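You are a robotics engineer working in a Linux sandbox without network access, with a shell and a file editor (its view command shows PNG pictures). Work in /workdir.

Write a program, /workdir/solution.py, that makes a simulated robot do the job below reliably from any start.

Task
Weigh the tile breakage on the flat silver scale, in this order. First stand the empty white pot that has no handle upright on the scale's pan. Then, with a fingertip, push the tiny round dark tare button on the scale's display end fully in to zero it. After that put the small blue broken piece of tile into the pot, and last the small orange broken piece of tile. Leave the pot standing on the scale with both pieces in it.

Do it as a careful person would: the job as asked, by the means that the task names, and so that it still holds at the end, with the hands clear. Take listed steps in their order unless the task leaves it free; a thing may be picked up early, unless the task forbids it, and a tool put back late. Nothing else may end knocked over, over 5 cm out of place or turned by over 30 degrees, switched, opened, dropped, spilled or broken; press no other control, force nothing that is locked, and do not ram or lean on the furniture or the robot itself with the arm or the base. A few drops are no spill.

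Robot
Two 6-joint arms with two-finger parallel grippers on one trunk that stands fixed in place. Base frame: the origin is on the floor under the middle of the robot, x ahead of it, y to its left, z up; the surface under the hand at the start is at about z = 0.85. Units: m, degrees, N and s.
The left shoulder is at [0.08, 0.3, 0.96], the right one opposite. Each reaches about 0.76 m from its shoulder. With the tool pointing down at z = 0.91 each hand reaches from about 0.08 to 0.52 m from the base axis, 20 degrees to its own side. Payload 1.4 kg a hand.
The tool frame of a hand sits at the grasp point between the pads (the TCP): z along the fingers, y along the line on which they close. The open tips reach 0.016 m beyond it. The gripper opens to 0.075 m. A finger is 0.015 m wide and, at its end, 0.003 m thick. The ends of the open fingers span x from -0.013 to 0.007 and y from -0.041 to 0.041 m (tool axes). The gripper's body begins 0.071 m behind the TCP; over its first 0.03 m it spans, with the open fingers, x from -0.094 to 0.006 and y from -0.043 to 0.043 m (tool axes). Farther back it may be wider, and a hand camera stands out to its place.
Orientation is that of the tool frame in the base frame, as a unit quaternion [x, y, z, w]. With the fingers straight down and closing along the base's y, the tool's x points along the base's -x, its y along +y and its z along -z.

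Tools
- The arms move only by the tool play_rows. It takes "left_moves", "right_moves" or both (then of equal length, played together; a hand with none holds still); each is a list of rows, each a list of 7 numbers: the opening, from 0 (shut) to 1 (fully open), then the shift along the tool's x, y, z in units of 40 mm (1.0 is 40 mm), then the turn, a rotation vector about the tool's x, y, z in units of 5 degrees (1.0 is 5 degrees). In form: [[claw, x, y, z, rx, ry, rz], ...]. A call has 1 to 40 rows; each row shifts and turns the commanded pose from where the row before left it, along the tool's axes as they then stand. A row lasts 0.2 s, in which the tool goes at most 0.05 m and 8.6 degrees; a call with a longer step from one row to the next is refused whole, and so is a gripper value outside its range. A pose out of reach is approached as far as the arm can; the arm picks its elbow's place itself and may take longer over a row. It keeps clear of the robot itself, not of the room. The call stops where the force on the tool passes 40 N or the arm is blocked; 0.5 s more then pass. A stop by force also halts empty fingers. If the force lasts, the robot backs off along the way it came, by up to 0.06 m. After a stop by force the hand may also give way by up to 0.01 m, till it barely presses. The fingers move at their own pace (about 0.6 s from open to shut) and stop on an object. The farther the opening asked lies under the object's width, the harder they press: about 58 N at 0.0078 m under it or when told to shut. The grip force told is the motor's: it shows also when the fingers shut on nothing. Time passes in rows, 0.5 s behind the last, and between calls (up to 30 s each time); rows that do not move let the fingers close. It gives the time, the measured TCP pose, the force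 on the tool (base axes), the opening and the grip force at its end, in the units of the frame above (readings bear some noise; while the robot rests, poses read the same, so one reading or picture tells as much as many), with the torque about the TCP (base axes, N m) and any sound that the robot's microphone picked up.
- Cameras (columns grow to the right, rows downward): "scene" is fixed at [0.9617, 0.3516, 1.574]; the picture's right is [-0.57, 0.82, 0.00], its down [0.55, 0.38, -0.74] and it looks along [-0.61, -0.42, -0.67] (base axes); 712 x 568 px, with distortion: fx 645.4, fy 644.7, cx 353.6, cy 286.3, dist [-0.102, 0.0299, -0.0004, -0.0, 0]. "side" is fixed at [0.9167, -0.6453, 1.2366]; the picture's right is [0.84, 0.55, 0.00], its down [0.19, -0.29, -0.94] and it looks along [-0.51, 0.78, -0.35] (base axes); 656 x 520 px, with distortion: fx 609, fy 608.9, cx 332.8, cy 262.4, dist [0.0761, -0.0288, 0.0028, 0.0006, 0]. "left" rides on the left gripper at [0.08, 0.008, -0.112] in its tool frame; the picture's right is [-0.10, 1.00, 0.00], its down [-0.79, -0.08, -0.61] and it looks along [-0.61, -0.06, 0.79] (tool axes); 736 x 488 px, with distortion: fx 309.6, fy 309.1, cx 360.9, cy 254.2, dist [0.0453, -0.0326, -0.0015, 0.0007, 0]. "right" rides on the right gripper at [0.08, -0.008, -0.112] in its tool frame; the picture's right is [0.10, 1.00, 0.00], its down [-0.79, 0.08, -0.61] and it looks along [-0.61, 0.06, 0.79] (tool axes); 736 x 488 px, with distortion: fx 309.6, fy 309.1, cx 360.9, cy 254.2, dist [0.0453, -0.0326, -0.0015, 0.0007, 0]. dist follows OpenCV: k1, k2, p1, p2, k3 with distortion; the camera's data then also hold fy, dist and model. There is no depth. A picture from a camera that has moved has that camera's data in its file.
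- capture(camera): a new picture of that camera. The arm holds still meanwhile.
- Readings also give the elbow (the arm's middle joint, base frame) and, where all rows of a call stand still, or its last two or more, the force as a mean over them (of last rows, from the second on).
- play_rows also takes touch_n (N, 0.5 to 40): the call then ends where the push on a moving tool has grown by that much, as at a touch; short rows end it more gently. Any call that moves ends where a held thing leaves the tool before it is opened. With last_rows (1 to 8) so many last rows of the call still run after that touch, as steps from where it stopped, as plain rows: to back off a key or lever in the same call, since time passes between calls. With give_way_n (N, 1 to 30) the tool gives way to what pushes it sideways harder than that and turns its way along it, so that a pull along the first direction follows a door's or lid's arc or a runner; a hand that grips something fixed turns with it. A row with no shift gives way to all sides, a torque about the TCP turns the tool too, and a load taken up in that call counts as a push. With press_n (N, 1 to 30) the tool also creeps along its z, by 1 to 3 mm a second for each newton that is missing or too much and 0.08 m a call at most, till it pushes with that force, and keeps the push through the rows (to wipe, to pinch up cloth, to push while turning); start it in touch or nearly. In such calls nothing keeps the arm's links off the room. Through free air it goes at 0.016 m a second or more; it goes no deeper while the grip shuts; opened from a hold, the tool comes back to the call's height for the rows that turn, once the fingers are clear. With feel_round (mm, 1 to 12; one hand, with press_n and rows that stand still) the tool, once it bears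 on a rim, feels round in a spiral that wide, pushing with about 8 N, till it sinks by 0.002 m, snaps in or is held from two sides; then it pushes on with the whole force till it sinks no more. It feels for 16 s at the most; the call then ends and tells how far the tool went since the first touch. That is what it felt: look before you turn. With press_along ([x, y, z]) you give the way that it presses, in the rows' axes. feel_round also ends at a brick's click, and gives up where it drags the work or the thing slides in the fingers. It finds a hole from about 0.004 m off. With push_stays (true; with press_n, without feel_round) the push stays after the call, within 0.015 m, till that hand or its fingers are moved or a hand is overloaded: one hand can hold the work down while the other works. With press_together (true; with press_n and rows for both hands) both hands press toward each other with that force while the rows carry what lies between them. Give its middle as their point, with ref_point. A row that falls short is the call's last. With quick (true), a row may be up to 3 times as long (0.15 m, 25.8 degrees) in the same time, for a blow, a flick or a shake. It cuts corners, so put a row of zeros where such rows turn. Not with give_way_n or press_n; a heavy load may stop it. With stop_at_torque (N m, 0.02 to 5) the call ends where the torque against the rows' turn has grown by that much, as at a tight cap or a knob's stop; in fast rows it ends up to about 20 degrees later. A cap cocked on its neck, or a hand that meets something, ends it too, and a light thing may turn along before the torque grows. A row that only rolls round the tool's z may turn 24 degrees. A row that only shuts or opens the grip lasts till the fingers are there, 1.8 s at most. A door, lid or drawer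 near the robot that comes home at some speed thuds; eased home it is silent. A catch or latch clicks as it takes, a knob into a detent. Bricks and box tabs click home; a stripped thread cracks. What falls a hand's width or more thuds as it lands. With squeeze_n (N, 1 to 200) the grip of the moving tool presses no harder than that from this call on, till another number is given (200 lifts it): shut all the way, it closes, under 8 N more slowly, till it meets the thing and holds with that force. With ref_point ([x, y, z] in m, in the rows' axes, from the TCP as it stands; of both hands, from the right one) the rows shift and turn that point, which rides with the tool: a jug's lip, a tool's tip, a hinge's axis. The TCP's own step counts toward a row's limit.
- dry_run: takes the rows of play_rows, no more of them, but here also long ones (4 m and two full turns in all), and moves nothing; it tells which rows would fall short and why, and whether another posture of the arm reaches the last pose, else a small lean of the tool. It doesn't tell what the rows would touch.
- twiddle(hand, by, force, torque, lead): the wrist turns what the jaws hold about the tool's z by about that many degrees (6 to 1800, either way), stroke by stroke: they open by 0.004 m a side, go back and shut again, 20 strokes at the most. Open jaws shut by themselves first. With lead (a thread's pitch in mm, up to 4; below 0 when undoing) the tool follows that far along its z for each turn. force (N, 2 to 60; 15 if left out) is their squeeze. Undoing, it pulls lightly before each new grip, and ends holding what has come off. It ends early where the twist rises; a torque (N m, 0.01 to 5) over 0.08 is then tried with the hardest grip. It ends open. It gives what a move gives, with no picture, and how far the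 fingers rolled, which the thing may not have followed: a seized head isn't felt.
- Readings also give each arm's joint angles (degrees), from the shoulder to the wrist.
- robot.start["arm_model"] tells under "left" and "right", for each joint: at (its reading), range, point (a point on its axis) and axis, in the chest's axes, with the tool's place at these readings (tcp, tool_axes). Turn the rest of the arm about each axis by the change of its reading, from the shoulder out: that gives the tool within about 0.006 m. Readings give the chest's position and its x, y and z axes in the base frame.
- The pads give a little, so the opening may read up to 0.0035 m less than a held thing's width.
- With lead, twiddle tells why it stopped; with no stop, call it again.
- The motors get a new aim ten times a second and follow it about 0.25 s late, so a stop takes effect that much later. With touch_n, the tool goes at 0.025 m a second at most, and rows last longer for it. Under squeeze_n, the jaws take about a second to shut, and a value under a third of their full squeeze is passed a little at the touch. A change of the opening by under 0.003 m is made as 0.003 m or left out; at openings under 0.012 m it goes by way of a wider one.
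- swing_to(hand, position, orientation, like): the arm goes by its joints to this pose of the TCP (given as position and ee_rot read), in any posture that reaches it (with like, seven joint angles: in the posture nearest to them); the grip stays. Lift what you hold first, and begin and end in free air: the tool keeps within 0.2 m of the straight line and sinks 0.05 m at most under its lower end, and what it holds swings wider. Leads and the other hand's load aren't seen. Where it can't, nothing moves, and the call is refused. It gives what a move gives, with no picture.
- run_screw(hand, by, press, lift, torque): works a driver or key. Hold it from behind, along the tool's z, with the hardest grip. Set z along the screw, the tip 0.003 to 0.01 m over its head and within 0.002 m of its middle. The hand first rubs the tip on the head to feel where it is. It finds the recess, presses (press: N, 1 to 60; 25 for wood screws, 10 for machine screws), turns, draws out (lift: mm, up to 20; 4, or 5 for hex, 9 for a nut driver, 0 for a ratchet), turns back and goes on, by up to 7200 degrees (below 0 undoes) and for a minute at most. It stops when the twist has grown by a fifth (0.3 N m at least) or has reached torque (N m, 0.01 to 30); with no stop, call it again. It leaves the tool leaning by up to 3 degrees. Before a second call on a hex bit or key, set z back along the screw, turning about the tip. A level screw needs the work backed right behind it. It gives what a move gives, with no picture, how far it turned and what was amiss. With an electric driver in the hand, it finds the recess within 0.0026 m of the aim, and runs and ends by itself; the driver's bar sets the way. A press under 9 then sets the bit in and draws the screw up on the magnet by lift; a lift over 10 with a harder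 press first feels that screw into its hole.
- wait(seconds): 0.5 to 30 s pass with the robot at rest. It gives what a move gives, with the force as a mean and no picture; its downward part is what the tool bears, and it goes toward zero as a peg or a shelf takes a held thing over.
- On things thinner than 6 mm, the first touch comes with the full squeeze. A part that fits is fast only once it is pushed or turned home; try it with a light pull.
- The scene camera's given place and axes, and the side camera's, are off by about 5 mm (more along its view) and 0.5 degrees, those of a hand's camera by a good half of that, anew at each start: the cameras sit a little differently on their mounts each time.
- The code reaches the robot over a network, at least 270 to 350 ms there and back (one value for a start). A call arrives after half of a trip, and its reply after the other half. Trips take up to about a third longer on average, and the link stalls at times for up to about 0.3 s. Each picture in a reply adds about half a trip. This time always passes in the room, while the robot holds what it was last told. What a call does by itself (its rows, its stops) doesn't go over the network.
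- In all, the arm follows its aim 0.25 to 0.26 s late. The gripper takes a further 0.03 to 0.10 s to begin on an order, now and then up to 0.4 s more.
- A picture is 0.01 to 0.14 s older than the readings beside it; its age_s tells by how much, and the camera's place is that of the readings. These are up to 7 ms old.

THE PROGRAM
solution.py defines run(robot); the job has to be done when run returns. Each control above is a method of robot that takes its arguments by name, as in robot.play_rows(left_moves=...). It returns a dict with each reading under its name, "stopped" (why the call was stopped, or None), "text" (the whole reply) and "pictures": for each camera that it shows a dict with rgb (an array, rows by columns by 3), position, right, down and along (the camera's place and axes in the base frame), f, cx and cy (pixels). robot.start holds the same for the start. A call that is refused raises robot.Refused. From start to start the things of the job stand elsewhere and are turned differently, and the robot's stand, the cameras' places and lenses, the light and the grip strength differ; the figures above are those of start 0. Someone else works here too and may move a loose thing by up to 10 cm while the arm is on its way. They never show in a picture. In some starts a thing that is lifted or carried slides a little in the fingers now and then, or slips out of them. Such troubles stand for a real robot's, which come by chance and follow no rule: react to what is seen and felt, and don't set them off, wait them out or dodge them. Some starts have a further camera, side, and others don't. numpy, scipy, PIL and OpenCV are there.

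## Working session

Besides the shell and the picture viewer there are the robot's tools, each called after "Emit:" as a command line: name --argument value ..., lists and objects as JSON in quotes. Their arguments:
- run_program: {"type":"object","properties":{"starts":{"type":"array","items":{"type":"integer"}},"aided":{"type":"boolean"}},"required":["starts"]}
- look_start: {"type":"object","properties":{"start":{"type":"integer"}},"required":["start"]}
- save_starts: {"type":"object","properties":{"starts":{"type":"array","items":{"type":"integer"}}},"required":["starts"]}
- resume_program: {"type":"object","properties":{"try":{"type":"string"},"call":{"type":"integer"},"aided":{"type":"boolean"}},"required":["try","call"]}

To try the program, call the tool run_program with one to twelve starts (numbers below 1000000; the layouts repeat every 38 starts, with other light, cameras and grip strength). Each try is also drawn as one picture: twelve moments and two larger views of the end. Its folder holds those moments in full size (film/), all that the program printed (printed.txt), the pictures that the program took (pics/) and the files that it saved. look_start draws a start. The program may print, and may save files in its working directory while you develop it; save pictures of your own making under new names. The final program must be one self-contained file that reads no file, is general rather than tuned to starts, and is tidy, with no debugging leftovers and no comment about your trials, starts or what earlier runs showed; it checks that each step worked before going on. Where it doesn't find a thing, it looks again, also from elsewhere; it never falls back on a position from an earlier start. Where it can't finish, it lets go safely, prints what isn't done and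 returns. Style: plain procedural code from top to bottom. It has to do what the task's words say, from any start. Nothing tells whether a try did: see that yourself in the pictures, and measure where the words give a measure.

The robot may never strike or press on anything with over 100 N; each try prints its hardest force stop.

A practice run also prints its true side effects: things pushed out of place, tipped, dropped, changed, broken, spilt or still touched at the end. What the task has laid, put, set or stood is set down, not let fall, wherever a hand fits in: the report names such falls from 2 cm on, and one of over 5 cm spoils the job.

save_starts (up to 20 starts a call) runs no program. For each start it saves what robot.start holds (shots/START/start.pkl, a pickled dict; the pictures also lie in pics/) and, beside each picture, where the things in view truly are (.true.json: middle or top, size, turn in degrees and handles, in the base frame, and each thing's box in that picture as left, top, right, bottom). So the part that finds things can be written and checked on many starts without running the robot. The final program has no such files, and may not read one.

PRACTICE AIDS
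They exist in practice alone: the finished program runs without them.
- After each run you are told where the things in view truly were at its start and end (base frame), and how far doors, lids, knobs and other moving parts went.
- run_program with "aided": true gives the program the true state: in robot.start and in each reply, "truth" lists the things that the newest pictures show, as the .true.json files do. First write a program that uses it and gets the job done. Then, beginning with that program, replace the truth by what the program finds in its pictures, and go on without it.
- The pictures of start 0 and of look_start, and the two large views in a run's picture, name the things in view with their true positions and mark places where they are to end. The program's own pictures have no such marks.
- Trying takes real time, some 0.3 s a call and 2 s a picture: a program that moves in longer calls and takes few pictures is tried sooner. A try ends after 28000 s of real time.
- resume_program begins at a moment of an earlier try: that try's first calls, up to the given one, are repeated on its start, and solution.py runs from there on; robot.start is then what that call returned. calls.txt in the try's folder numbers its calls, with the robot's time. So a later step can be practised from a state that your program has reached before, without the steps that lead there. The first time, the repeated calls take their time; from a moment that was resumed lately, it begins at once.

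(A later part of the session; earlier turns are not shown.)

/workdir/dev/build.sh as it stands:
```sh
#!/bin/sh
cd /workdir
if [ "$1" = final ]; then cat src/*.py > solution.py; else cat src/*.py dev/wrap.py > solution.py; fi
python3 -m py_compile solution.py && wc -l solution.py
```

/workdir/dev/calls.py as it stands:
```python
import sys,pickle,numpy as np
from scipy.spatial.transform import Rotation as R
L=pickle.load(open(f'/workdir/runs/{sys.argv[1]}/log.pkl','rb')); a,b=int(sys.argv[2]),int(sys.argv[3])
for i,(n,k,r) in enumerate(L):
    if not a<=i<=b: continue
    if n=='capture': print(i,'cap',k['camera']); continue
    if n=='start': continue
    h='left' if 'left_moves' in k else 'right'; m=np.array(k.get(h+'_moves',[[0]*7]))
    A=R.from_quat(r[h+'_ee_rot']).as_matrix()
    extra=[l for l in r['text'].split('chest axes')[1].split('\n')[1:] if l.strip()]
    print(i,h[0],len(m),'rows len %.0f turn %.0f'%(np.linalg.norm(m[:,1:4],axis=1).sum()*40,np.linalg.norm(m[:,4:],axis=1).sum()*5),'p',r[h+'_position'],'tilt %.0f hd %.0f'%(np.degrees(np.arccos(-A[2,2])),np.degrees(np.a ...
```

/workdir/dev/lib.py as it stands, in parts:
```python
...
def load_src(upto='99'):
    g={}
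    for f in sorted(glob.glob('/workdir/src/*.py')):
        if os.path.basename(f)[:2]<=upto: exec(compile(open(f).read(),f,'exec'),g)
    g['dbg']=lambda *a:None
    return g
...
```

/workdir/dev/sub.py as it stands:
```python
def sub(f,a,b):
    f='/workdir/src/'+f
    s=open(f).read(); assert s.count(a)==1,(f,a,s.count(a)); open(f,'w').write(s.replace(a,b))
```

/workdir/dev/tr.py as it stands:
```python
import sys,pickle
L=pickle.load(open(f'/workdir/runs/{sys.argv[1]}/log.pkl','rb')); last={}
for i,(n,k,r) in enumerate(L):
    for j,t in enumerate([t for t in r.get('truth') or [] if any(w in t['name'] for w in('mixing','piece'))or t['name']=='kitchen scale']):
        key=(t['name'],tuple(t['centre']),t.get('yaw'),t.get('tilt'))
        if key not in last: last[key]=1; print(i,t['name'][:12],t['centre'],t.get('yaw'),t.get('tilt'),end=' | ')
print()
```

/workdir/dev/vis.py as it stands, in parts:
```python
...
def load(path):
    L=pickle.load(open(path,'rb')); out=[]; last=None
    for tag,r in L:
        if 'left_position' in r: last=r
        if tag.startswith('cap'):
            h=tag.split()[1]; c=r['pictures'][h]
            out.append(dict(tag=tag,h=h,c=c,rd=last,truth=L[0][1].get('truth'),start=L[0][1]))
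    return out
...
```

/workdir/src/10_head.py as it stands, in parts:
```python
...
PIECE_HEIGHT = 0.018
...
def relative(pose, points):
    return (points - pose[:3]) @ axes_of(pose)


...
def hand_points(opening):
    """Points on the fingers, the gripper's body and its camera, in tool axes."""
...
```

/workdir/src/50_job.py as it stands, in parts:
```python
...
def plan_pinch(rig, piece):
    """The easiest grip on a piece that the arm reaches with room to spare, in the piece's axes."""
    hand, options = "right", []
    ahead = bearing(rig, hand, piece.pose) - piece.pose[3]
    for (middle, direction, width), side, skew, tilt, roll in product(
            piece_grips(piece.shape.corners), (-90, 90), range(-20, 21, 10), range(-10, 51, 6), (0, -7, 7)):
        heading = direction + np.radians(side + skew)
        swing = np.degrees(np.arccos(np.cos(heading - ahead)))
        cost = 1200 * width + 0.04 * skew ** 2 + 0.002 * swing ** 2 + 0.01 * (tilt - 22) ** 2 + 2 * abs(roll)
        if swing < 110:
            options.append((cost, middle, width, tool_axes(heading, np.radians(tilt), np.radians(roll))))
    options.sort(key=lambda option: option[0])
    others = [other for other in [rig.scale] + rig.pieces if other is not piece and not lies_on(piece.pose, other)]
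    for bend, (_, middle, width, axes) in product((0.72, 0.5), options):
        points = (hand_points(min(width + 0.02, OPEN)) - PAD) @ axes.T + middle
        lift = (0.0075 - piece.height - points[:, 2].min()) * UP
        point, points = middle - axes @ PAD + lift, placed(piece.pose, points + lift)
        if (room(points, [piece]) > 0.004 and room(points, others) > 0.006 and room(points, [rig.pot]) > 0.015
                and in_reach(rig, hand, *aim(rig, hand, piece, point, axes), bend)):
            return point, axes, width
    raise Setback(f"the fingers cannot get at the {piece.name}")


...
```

Emit:
run_program --starts '[1,9,2,13]' --aided true

```text
start 1: the program ran to its end; ended at 374 s after 171 calls; force stops 0; side effects: none; picture: runs/019_start1/film.png
truly, at the start (base frame, m): mixing pot middle [0.436, 0.169, 0.908], turned 175.0 degrees; kitchen scale pan top [0.508, 0.0, 0.868], turned -90.0 degrees; kitchen scale tare button middle [0.404, -0.055, 0.869], slid to -0.0 (shut 0.0, open 0.002); broken tile piece middle [0.457, -0.193, 0.859], turned 25.0 degrees; broken tile piece middle [0.558, -0.257, 0.859], turned 27.0 degrees; sanding block middle [0.7, -0.32, 0.865], turned -5.0 degrees; kitchen scale middle [0.49, 0.0, 0.859], turned -90.0 degrees; sample drawer middle [0.588, -0.49, 0.698], slid to 0.0 (shut 0.0, open 0.36); sponge middle [0.69, -0.45, 0.866]; tool drawer middle [0.588, 0.525, 0.698], slid to 0.0 (shut 0.0, open 0.36); hand mould middle [0.74, 0.37, 0.867], turned -90.0 degrees; ring stencil middle [0.73, 0.15, 0.883], turned -86.0 degrees; paint brush middle [0.52, -0.65, 0.858], turned -85.0 degrees; flower tile middle [0.72, -0.1, 0.859], turned -92.0 degrees; cloth drawer middle [0.588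, -0.02, 0.698], slid to 0.0 (shut 0.0, open 0.36); unpressed blue-faced cake middle [0.72, 0.6, 0.863], turned -87.0 degrees
truly, at the end (base frame, m): mixing pot middle [0.509, 0.002, 0.926], turned 155.0 degrees; kitchen scale pan top [0.508, 0.0, 0.868], turned -90.0 degrees; kitchen scale tare button middle [0.404, -0.055, 0.869], slid to -0.0 (shut 0.0, open 0.002); broken tile piece middle [0.513, -0.245, 0.868], turned -8.0 degrees; broken tile piece middle [0.562, -0.257, 0.859], turned 27.0 degrees; paint brush middle [0.52, -0.65, 0.858], turned -85.0 degrees
truly, parts that move: kitchen scale tare button slides from 0 (shut) to 2 (open) mm: -0 at the start, -0 to 2 on the way, -0 at the end; sample drawer slides from 0 (shut) to 360 (open) mm: 0 at the start, 0 to 0 on the way, 0 at the end; tool drawer slides from 0 (shut) to 360 (open) mm: 0 at the start, 0 to 0 on the way, 0 at the end; cloth drawer slides from 0 (shut) to 360 (open) mm: 0 at the start, 0 to 0 on the way, 0 at the end
Setback: TEST drop
Setback: the blue piece is no longer where it was
Setback: the blue piece is no longer where it was
Setback: the blue piece is no longer where it was
Setback: the blue piece is no longer where it was
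Setback: the blue piece is no longer where it was
Setback: the blue piece is no longer where it was
Setback: the blue piece is no longer where it was
Not done: put the blue piece into the pot; put the orange piece into the pot

start 9: the program ran to its end; ended at 414 s after 216 calls; force stops 1, the hardest at 40 N; side effects: none; picture: runs/019_start9/film.png
truly, at the start (base frame, m): mixing pot middle [0.468, 0.081, 0.908], turned 78.0 degrees; kitchen scale pan top [0.558, -0.1, 0.868], turned -90.0 degrees; kitchen scale tare button middle [0.454, -0.155, 0.869], slid to -0.0 (shut 0.0, open 0.002); broken tile piece middle [0.506, -0.339, 0.859], turned -76.0 degrees; broken tile piece middle [0.627, -0.364, 0.859], turned 151.0 degrees; kitchen scale middle [0.54, -0.1, 0.859], turned -90.0 degrees; tool drawer middle [0.638, 0.425, 0.698], slid to 0.0 (shut 0.0, open 0.36); cloth drawer middle [0.638, -0.12, 0.698], slid to 0.0 (shut 0.0, open 0.36); sanding block middle [0.75, -0.42, 0.865], turned -5.0 degrees; flower tile middle [0.77, -0.2, 0.859], turned -92.0 degrees; hand mould middle [0.79, 0.27, 0.867], turned -90.0 degrees; sample drawer middle [0.638, -0.59, 0.698], slid to 0.0 (shut 0.0, open 0.36); sponge middle [0.74, -0.55, 0.866]; unpressed blue-faced cake middle [0.77, 0.5, 0.863], turned -87.0 degrees
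truly, at the end (base frame, m): mixing pot middle [0.566, -0.096, 0.926], turned 51.0 degrees; kitchen scale pan top [0.558, -0.1, 0.868], turned -90.0 degrees; kitchen scale tare button middle [0.454, -0.155, 0.869], slid to -0.0 (shut 0.0, open 0.002); broken tile piece middle [0.568, -0.097, 0.881], turned 25.0 degrees; broken tile piece middle [0.563, -0.102, 0.899], turned 102.0 degrees
truly, parts that move: kitchen scale tare button slides from 0 (shut) to 2 (open) mm: -0 at the start, -0 to 2 on the way, -0 at the end; tool drawer slides from 0 (shut) to 360 (open) mm: 0 at the start, 0 to 0 on the way, 0 at the end; cloth drawer slides from 0 (shut) to 360 (open) mm: 0 at the start, 0 to 0 on the way, 0 at the end; sample drawer slides from 0 (shut) to 360 (open) mm: 0 at the start, 0 to 0 on the way, 0 at the end
Setback: the pot is no longer where it was
Setback: TEST drop
Setback: stopped in row 1 (right hand): the force on the tool passed its limit at 40 N (the readings are from after the stop); the commanded pose is now the measured one
Setback: TEST drop

start 2: the program ran to its end; ended at 338 s after 172 calls; force stops 0; side effects: none; picture: runs/019_start2/film.png
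truly, at the start (base frame, m): mixing pot middle [0.503, 0.111, 0.908], turned -128.0 degrees; kitchen scale pan top [0.508, -0.1, 0.868], turned -90.0 degrees; kitchen scale tare button middle [0.404, -0.155, 0.869], slid to -0.0 (shut 0.0, open 0.002); broken tile piece middle [0.428, -0.254, 0.859], turned -174.0 degrees; broken tile piece middle [0.547, -0.306, 0.859], turned -107.0 degrees; kitchen scale middle [0.49, -0.1, 0.859], turned -90.0 degrees; tool drawer middle [0.588, 0.425, 0.698], slid to 0.0 (shut 0.0, open 0.36); cloth drawer middle [0.588, -0.12, 0.698], slid to 0.0 (shut 0.0, open 0.36); sanding block middle [0.7, -0.42, 0.865], turned -5.0 degrees; flower tile middle [0.72, -0.2, 0.859], turned -92.0 degrees; hand mould middle [0.74, 0.27, 0.867], turned -90.0 degrees; unpressed blue-faced cake middle [0.72, 0.5, 0.863], turned -87.0 degrees; sponge middle [0.69, -0.55, 0.866]; sample drawer middle [0.588, -0.59, 0.698], slid to 0.0 (shut 0.0, open 0.36); ring stencil middle [0.73, 0.05, 0.883], turned -86.0 degrees
truly, at the end (base frame, m): mixing pot middle [0.528, -0.091, 0.926], turned -152.0 degrees; kitchen scale pan top [0.508, -0.1, 0.868], turned -90.0 degrees; kitchen scale tare button middle [0.404, -0.155, 0.869], slid to -0.0 (shut 0.0, open 0.002); broken tile piece middle [0.516, -0.077, 0.891], turned -166.0 degrees; broken tile piece middle [0.528, -0.11, 0.901], turned -145.0 degrees; paint brush middle [0.52, -0.75, 0.858], turned -85.0 degrees
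truly, parts that move: kitchen scale tare button slides from 0 (shut) to 2 (open) mm: -0 at the start, -0 to 2 on the way, -0 at the end; tool drawer slides from 0 (shut) to 360 (open) mm: 0 at the start, 0 to 0 on the way, 0 at the end; cloth drawer slides from 0 (shut) to 360 (open) mm: 0 at the start, 0 to 0 on the way, 0 at the end; sample drawer slides from 0 (shut) to 360 (open) mm: 0 at the start, 0 to 0 on the way, 0 at the end
Setback: TEST drop
Setback: TEST drop
Setback: the fingers cannot get at the orange piece

start 13: the program ran to its end; ended at 314 s after 171 calls; force stops 0; side effects: none; picture: runs/019_start13/film.png
truly, at the start (base frame, m): mixing pot middle [0.564, 0.131, 0.908], turned 149.0 degrees; kitchen scale pan top [0.508, -0.1, 0.868], turned -90.0 degrees; kitchen scale tare button middle [0.404, -0.155, 0.869], slid to -0.0 (shut 0.0, open 0.002); broken tile piece middle [0.425, -0.298, 0.859], turned -151.0 degrees; broken tile piece middle [0.461, -0.403, 0.859], turned 59.0 degrees; kitchen scale middle [0.49, -0.1, 0.859], turned -90.0 degrees; tool drawer middle [0.588, 0.425, 0.698], slid to 0.0 (shut 0.0, open 0.36); cloth drawer middle [0.588, -0.12, 0.698], slid to 0.0 (shut 0.0, open 0.36); sanding block middle [0.7, -0.42, 0.865], turned -5.0 degrees; flower tile middle [0.72, -0.2, 0.859], turned -92.0 degrees; hand mould middle [0.74, 0.27, 0.867], turned -90.0 degrees; unpressed blue-faced cake middle [0.72, 0.5, 0.863], turned -87.0 degrees; sponge middle [0.69, -0.55, 0.866]; sample drawer middle [0.588, -0.59, 0.698], slid to 0.0 (shut 0.0, open 0.36); ring stencil middle [0.73, 0.05, 0.883], turned -86.0 degrees
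truly, at the end (base frame, m): mixing pot middle [0.508, -0.102, 0.926], turned 123.0 degrees; kitchen scale pan top [0.508, -0.1, 0.868], turned -90.0 degrees; kitchen scale tare button middle [0.404, -0.155, 0.869], slid to -0.0 (shut 0.0, open 0.002); broken tile piece middle [0.508, -0.111, 0.904], turned -4.0 degrees; kitchen scale middle [0.49, -0.1, 0.859], turned -90.0 degrees; paint brush middle [0.52, -0.75, 0.858], turned -85.0 degrees
truly, parts that move: kitchen scale tare button slides from 0 (shut) to 2 (open) mm: -0 at the start, -0 to 2 on the way, -0 at the end; tool drawer slides from 0 (shut) to 360 (open) mm: 0 at the start, 0 to 0 on the way, 0 at the end; cloth drawer slides from 0 (shut) to 360 (open) mm: 0 at the start, 0 to 0 on the way, 0 at the end; sample drawer slides from 0 (shut) to 360 (open) mm: 0 at the start, 0 to 0 on the way, 0 at the end
Setback: TEST drop
Setback: TEST drop
```

```bash
cd /workdir; cat > dev/land.py <<'E'
import subprocess,sys
for run in sys.argv[1:]:
    t=subprocess.run(['python3','/workdir/dev/tr.py',run],capture_output=True,text=True).stdout
    o=[]
    for x in t.split('|'):
        if '[' not in x: continue
        p=eval(x[x.index('['):x.index(']')+1])
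        if int(x.split()[0])>55 and (p[2]<0.905 or 'pot' in x): o.append(x.strip().replace('broken tile  ','').replace('mixing ',''))
    print(run,' | '.join(o))
E
python3 dev/land.py 019_start1 019_start9 019_start2 019_start13; awk -F'[][]' '$2>=68 && $2<=100' runs/019_start1/notes.txt | grep -v "scale\| pot" | cut -c1-120 | head -40
```

```text
019_start1 68 [0.457, -0.192, 0.859] 25.0 0 | 69 [0.452, -0.194, 0.886] 25.0 2 | 72 [0.522, -0.254, 0.872] -14.0 32 | 72 [0.558, -0.258, 0.859] 28.0 0 | 98 [0.516, -0.251, 0.87] -14.0 26 | 99 [0.513, -0.25, 0.869] -15.0 23 | 100 [0.559, -0.258, 0.859] 28.0 0 | 103 [0.512, -0.251, 0.869] -16.0 23 | 115 [0.511, -0.249, 0.872] -11.0 20 | 115 [0.559, -0.258, 0.859] 27.0 0 | 117 [0.512, -0.249, 0.872] -11.0 20 | 117 [0.56, -0.257, 0.859] 27.0 0 | 119 [0.512, -0.248, 0.869] -11.0 21 | 119 [0.561, -0.257, 0.859] 27.0 0 | 131 [0.512, -0.248, 0.868] -11.0 21 | 132 [0.512, -0.247, 0.868] -10.0 21 | 133 [0.513, -0.246, 0.868] -9.0 21 | 133 [0.562, -0.257, 0.859] 27.0 0 | 135 [0.513, -0.245, 0.868] -8.0 21
019_start9 65 pot [0.524, -0.095, 0.927] 49.0 2 | 66 pot [0.52, -0.092, 0.941] 49.0 2 | 67 pot [0.524, -0.095, 0.957] 49.0 2 | 68 pot [0.547, -0.108, 0.958] 49.0 2 | 70 pot [0.563, -0.092, 0.944] 50.0 2 | 71 pot [0.568, -0.095, 0.941] 50.0 2 | 72 pot [0.564, -0.092, 0.927] 50.0 1 | 73 pot [0.565, -0.092, 0.927] 50.0 1 | 75 pot [0.568, -0.095, 0.927] 50.0 2 | 76 pot [0.568, -0.095, 0.927] 51.0 2 | 77 pot [0.567, -0.095, 0.927] 51.0 3 | 80 pot [0.567, -0.097, 0.926] 51.0 0 | 96 pot [0.568, -0.097, 0.926] 51.0 0 | 112 [0.504, -0.339, 0.859] -77.0 0 | 113 [0.499, -0.339, 0.885] -77.0 2 | 116 [0.574, -0.339, 0.859] -12.0 0 | 147 [0.573, -0.339, 0.896] -12.0 0 | 159 pot [0.567, -0.096, 0.926] 51.0 0 | 159 [0.57, -0.098, 0.881] 25.0 0 | 178 [0.623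, -0.364, 0.891] 151.0 1 | 182 [0.594, -0.182, 0.877] -173.0 0 | 197 [0.596, -0.183, 0.878] -174.0 2 | 208 pot [0.566, -0.096, 0.926] 51.0 0 | 208 [0.568, -0.097, 0.881] 25.0 0 | 208 [0.563, -0.102, 0.899] 102.0 0
019_start2 75 [0.428, -0.256, 0.859] -175.0 0 | 76 [0.424, -0.256, 0.888] -175.0 2 | 79 [0.416, -0.267, 0.869] -125.0 90 | 95 [0.412, -0.267, 0.898] -124.0 92 | 108 pot [0.529, -0.092, 0.926] -152.0 0 | 108 [0.513, -0.084, 0.891] 172.0 90 | 126 [0.546, -0.306, 0.859] -108.0 0 | 127 [0.546, -0.306, 0.902] -108.0 0 | 131 [0.535, -0.162, 0.878] -157.0 5 | 153 pot [0.528, -0.092, 0.926] -153.0 0 | 153 [0.513, -0.083, 0.891] 171.0 90 | 153 [0.532, -0.164, 0.878] -157.0 3 | 154 pot [0.528, -0.091, 0.926] -153.0 0 | 154 [0.512, -0.082, 0.891] 171.0 90 | 155 pot [0.527, -0.089, 0.926] -152.0 0 | 155 [0.512, -0.081, 0.891] 172.0 90 | 165 pot [0.528, -0.091, 0.926] -152.0 0 | 165 [0.516, -0.077, 0.891] -166.0 90 | 165 [0.528, -0.11, 0.901] -145.0 110
019_start13 69 [0.426, -0.299, 0.859] -152.0 1 | 70 [0.422, -0.299, 0.887] -152.0 2 | 73 [0.489, -0.187, 0.877] -165.0 0 | 88 pot [0.513, -0.1, 0.926] 121.0 0 | 90 [0.491, -0.191, 0.875] -165.0 23 | 91 [0.484, -0.192, 0.899] -165.0 22 | 104 pot [0.509, -0.102, 0.926] 122.0 0 | 104 [0.519, -0.093, 0.9] 28.0 127 | 120 [0.462, -0.404, 0.859] 58.0 0 | 121 [0.46, -0.403, 0.886] 58.0 1 | 124 [0.599, -0.45, 0.859] -81.0 0 | 149 [0.601, -0.449, 0.859] -79.0 0 | 150 [0.595, -0.448, 0.89] -79.0 1 | 164 pot [0.508, -0.102, 0.926] 123.0 0 | 164 [0.519, -0.095, 0.898] 47.0 136 | 164 [0.508, -0.111, 0.904] -4.0 44
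[68] set_fingers right 0.0 0.0427
[72] HEARD ['heard: thud']
[73] set_fingers right 0.0 0.0
[76] same_figures True 0.9943 std 0.3059 0.2794
[78] fit spot blue q 0.09 moved [30.7, -29.3, 0.2] yaw 70.0 lean [0.8, 3.0]
[78] fit spot blueF q 0.08 moved [36.8, -23.2, 1.2] yaw 65.8 lean [0.7, 2.3]
[78] fit spot blueE2 q 0.11 moved [46.3, -28.2, -0.7] yaw 27.4 lean [0.7, 2.9]
[78] fit spot blueE3 q 0.08 moved [-1.5, 23.3, 3.5] yaw 330.5 lean [0.3, 3.2]
[78] fit spot blueE4 q 0.12 moved [29.7, -18.6, 3.4] yaw 247.3 lean [1.3, 2.0]
[78] fit spot blueE5 q 0.10 moved [6.7, 24.1, -1.7] yaw 149.1 lean [1.3, 3.3]
[78] search blue piece [([0.499, -0.25], 0.67), ([0.538, -0.266], 0.63), ([0.529, -0.264], 0.57)]
[80] fit spot blue q 0.64 moved [14.0, -3.8, 16.8] yaw 1.8 lean [3.9, 2.5]
[80] fit spot blueF q 0.49 moved [25.1, -2.1, -6.9] yaw 1.6 lean [4.0, 2.6]
[80] fit spot blueE2 q 0.53 moved [35.7, -15.7, -16.0] yaw 2.1 lean [5.3, 2.0]
[80] fit spot blueE3 q 0.64 moved [44.6, -15.1, -30.5] yaw 1.8 lean [5.0, 1.5]
[80] fit spot blueE4 q 0.60 moved [36.9, -14.0, -36.6] yaw 180.9 lean [5.3, 3.4]
[80] fit spot blueE5 q 0.57 moved [34.9, -14.5, -19.7] yaw 184.8 lean [5.3, 3.7]
[82] fit spot blue q 0.43 moved [54.1, 29.7, -40.2] yaw 244.1 lean [3.9, 3.8]
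[82] fit spot blueF q 0.46 moved [2.8, 25.4, 12.5] yaw 121.0 lean [2.0, 0.2]
[82] fit spot blueE2 q 0.56 moved [-2.2, 15.1, 10.6] yaw 180.7 lean [7.2, 2.4]
[82] fit spot blueE3 q 0.62 moved [7.2, 16.7, -2.7] yaw 0.0 lean [8.5, 2.7]
[82] fit spot blueE4 q 0.46 moved [-1.9, 25.3, -3.0] yaw 153.4 lean [3.5, 5.6]
[82] fit spot blueE5 q 0.70 moved [-7.5, 14.8, 15.3] yaw 181.7 lean [8.1, 6.6]
[82] fit spot orange q 0.56 moved [2.7, 4.0, 9.2] yaw -0.0 lean [1.5, 3.0]
[82] fit spot orangeF q 0.44 moved [10.3, 3.8, -3.4] yaw -0.6 lean [0.3, 1.7]
[82] search orange piece [([0.707, -0.307], 0.49), ([0.733, -0.313], 0.48), ([0.672, -0.322], 0.44)]
[82] plan_pinch open 0.0525 tilt 20 roll 0 dir -0
[86] fit follow blueE5 q 0.19 moved [-15.7, 22.7, 3.8] yaw 5.3 lean [-0.7, 6.2]
[86] close_in SETBACK the blue piece is no longer where it was
[91] same_figures True 0.9955 std 0.2977 0.2794
[93] fit spot blue q 0.34 moved [5.6, 20.2, -11.1] yaw 303.4 lean [1.3, 5.0]
[93] fit spot blueF q 0.46 moved [-7.6, 30.7, -3.5] yaw 298.9 lean [3.0, 1.1]
[93] fit spot blueE2 q 0.55 moved [-12.4, 20.2, -4.1] yaw -1.4 lean [7.2, 2.0]
[93] fit spot blueE3 q 0.54 moved [-8.2, 20.4, -8.4] yaw 178.1 lean [7.5, 2.1]
[93] fit spot blueE4 q 0.54 moved [-19.0, 22.4, -12.8] yaw -1.0 lean [7.6, 2.8]
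[93] fit spot blueE5 q 0.68 moved [-15.1, 20.6, -3.5] yaw 0.0 lean [8.0, 8.1]
[93] fit spot orange q 0.56 moved [-1.9, -0.9, -1.7] yaw 0.3 lean [1.9, 2.5]
[93] fit spot orangeF q 0.44 moved [1.0, -1.4, -8.4] yaw -0.2 lean [0.2, 2.6]
[93] search orange piece [([0.55, -0.253], 0.55), ([0.702, -0.307], 0.48), ([0.707, -0.327], 0.47)]
[93] plan_pinch open 0.018 tilt 20 roll 0 dir -90
```

```bash
cd /workdir; awk -F'[][]' '$2>=118 && $2<=147' runs/019_start9/notes.txt | grep -v "scale\| pot\|blueE\|orangeF" | cut -c1-130; python3 dev/calls.py 019_start9 121 135
```

```text
[120] same_figures True 0.989 std 0.2526 0.2573
[122] fit spot blue q 0.24 moved [41.9, -8.6, -12.7] yaw 240.3 lean [1.5, 3.9]
[122] fit spot blueF q 0.58 moved [70.8, -10.2, -5.6] yaw 65.3 lean [-1.0, -0.2]
[122] search blue piece [([0.57, -0.341], 0.75), ([0.57, -0.341], 0.75), ([0.575, -0.341], 0.6)]
[124] fit spot blue q 0.74 moved [14.0, -1.6, 9.2] yaw 0.2 lean [2.1, -2.2]
[124] fit spot blueF q 0.48 moved [15.0, -1.7, 1.9] yaw 0.4 lean [-0.3, 0.1]
[124] fit spot orange q 0.65 moved [3.7, -1.5, 3.1] yaw 359.3 lean [1.7, 0.3]
[124] plan_pinch open 0.0438 tilt 20 roll 0 dir 90
[128] fit follow blue q 0.72 moved [7.8, 9.1, 8.9] yaw -0.3 lean [-0.1, 1.6]
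[131] STOPPED stopped in row 1 (right hand): the force on the tool passed its limit at 40 N (the readings are from after the stop)
[131] close_in SETBACK stopped in row 1 (right hand): the force on the tool passed its limit at 40 N (the readings are from after 
[136] same_figures True 0.9946 std 0.2483 0.2573
[138] fit spot blue q 0.75 moved [2.7, -9.3, -1.7] yaw -0.2 lean [1.4, -2.0]
[138] fit spot blueF q 0.53 moved [-1.5, -8.6, -1.4] yaw 0.4 lean [-1.7, 1.0]
[138] fit spot orange q 0.65 moved [3.5, -0.2, 3.3] yaw 361.3 lean [1.3, 0.2]
[138] plan_pinch open 0.0438 tilt 20 roll 0 dir 90
[142] fit follow blue q 0.72 moved [9.2, 6.6, 6.0] yaw 0.1 lean [0.0, 1.5]
[145] fit follow blue q 0.71 moved [1.0, -0.4, -2.0] yaw 0.2 lean [0.4, -0.0]
[145] close_in blue piece tilt 18
[146] set_fingers right 0.0 0.0429
121 r 7 rows len 171 turn 28 p [0.419, -0.3288, 1.0533] tilt 21 hd -5 gap 0.0749 F [0.8, 0.5, 1.0] q [-4, 12, 0, 74, 73, 90, 0]
122 cap right
123 r 3 rows len 55 turn 1 p [0.4739, -0.3351, 1.0511] tilt 20 hd -5 gap 0.0749 F [-6.7, 1.6, -5.2] q [-5, 27, 0, 54, 79, 90, 0]
124 cap right
125 r 3 rows len 0 turn 0 p [0.4747, -0.3351, 1.0511] tilt 20 hd -5 gap 0.0632 F [-5.9, 0.2, -3.3] q [-5, 28, 0, 53, 79, 90, 0]
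126 r 4 rows len 92 turn 15 p [0.5654, -0.3505, 1.0509] tilt 34 hd -9 gap 0.0632 F [7.0, 0.5, 5.1] q [-6, 37, 0, 42, 66, 89, 4]
127 r 8 rows len 142 turn 16 p [0.5632, -0.3479, 0.9112] tilt 19 hd -10 gap 0.0632 F [-4.4, 0.2, -0.9] q [-6, 48, 0, 51, 62, 90, 4]
128 cap right
129 r 4 rows len 30 turn 1 p [0.5728, -0.3366, 0.8837] tilt 18 hd -10 gap 0.0632 F [-3.6, -0.4, 0.0] q [-4, 52, 0, 50, 59, 90, 5]
130 r 2 rows len 10 turn 0 p [0.5774, -0.3364, 0.8777] tilt 19 hd -10 gap 0.0632 F [-7.5, 0.3, 0.4] q [-4, 53, 0, 51, 57, 90, 6]
131 r 1 rows len 6 turn 0 p [0.5744, -0.337, 0.8672] tilt 18 hd -10 gap 0.0632 F [-0.8, 0.2, 0.3] q [-4, 53, 0, 54, 56, 90, 6] stops so far: 1, the hardest at 40 N stopped in row 1 (right hand): the force on the tool passed its limit at 40 N (the readings are from after the stop); the commanded pose is now the me
132 r 3 rows len 40 turn 0 p [0.5766, -0.3372, 0.914] tilt 19 hd -10 gap 0.0632 F [-11.8, 1.0, -2.0] q [-4, 53, 0, 42, 66, 90, 6] stops so far: 1, the hardest at 40 N
133 r 7 rows len 136 turn 15 p [0.5738, -0.3356, 1.0396] tilt 33 hd -9 gap 0.0632 F [9.4, -0.8, 4.3] q [-4, 41, 0, 37, 69, 90, 6] stops so far: 1, the hardest at 40 N
134 r 3 rows len 0 turn 0 p [0.5735, -0.3356, 1.0388] tilt 33 hd -9 gap 0.0749 F [5.9, -1.3, 3.2] q [-4, 41, 0, 38, 68, 90, 6] stops so far: 1, the hardest at 40 N
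135 r 10 rows len 242 turn 32 p [0.4096, -0.1596, 1.0518] tilt 27 hd 22 gap 0.0749 F [6.5, 1.1, 3.3] q [22, 10, 0, 79, 64, 90, 0] stops so far: 1, the hardest at 40 N
```

```bash
cd /workdir; cat > dev/clear.py <<'E'
import sys; sys.path.insert(0,'/workdir/dev')
from lib import *
G=load_src(); globals().update(G)
allc=[];fin=[]
for d in sum([sorted(glob.glob('/workdir/runs/'+a+'*')) for a in sys.argv[1:]],[]):
    L=pickle.load(open(d+'/log.pkl','rb')); F=pickle.load(open(d+'/fits.pkl','rb'))
    for k,who,nm,g,p,q,pos,ax in F:
        if who!='follow' or nm not in('blue','orange') or q<0.5: continue
        r=[x[2] for x in L[:k+1] if 'right_position' in x[2]][-1]
        t=np.array(r['right_position']); A=Rotation.from_quat(r['right_ee_rot']).as_matrix()
        c=1000*(relative(p,hand_points(r['right_finger_gap'])@A.T+t)[:,2].min()+PIECE_HEIGHT)
        if c<25:
            allc.append(c)
            if 'squeeze_n' in L[k+1][1]: fin.append(c)
print(len(allc),np.round(np.percentile(allc,[0,2,10,50,90,100]),1)); print(len(fin),np.round(np.percentile(fin,[0,2,10,50,90,100]),1))
E
python3 dev/clear.py 013 015 016 017; python3 - <<'E'
import pickle,glob,numpy as np
z=[]
for d in glob.glob('/workdir/runs/01[3567]_*'):
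    L=pickle.load(open(d+'/log.pkl','rb'))
    for n,k,r in L:
        if n=='play_rows' and 'right_moves' in k and r['right_position'][2]<0.89 and r['right_finger_gap']>0.06: z.append(r['right_wrist_force'][2])
print(len(z),np.sort(z)[-10:])
E
```

```text
70 [ 1.7  2.   2.9  6.5  8.9 11.5]
65 [ 1.7  2.3  4.1  6.6  9.  11.5]
190 [2.8 2.8 2.9 2.9 2.9 3.  3.1 3.3 3.5 3.7]
```

```bash
cd /workdir; python3 - <<'E'
import sys; sys.path.insert(0,'dev')
from sub import sub
sub('50_job.py','lift = (0.0075 -','lift = (0.0085 -')
E
dev/build.sh; for d in runs/0*; do ls $d/pics 2>/dev/null | grep -q side || echo -n "$d "; done; echo; for d in shots/*; do ls $d/pics | grep -q side || echo -n "$d "; done; ls shots | wc -l
```

```text
1116 solution.py

38
```

```bash
cd /workdir; cat > dev/no_side.py <<'E'

_mr=make_rig
def make_rig(robot):
    rig=_mr(robot); rig.fixed_cameras=['scene']; return rig
E
cat dev/no_side.py >> solution.py; tail -5 solution.py
```

```text
        _pk.dump(_LOG,open('log.pkl','wb')); _pk.dump(_FITS,open('fits.pkl','wb')); open('notes.txt','w').write('\n'.join(_NOTES)+'\n')

_mr=make_rig
def make_rig(robot):
    rig=_mr(robot); rig.fixed_cameras=['scene']; return rig
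```

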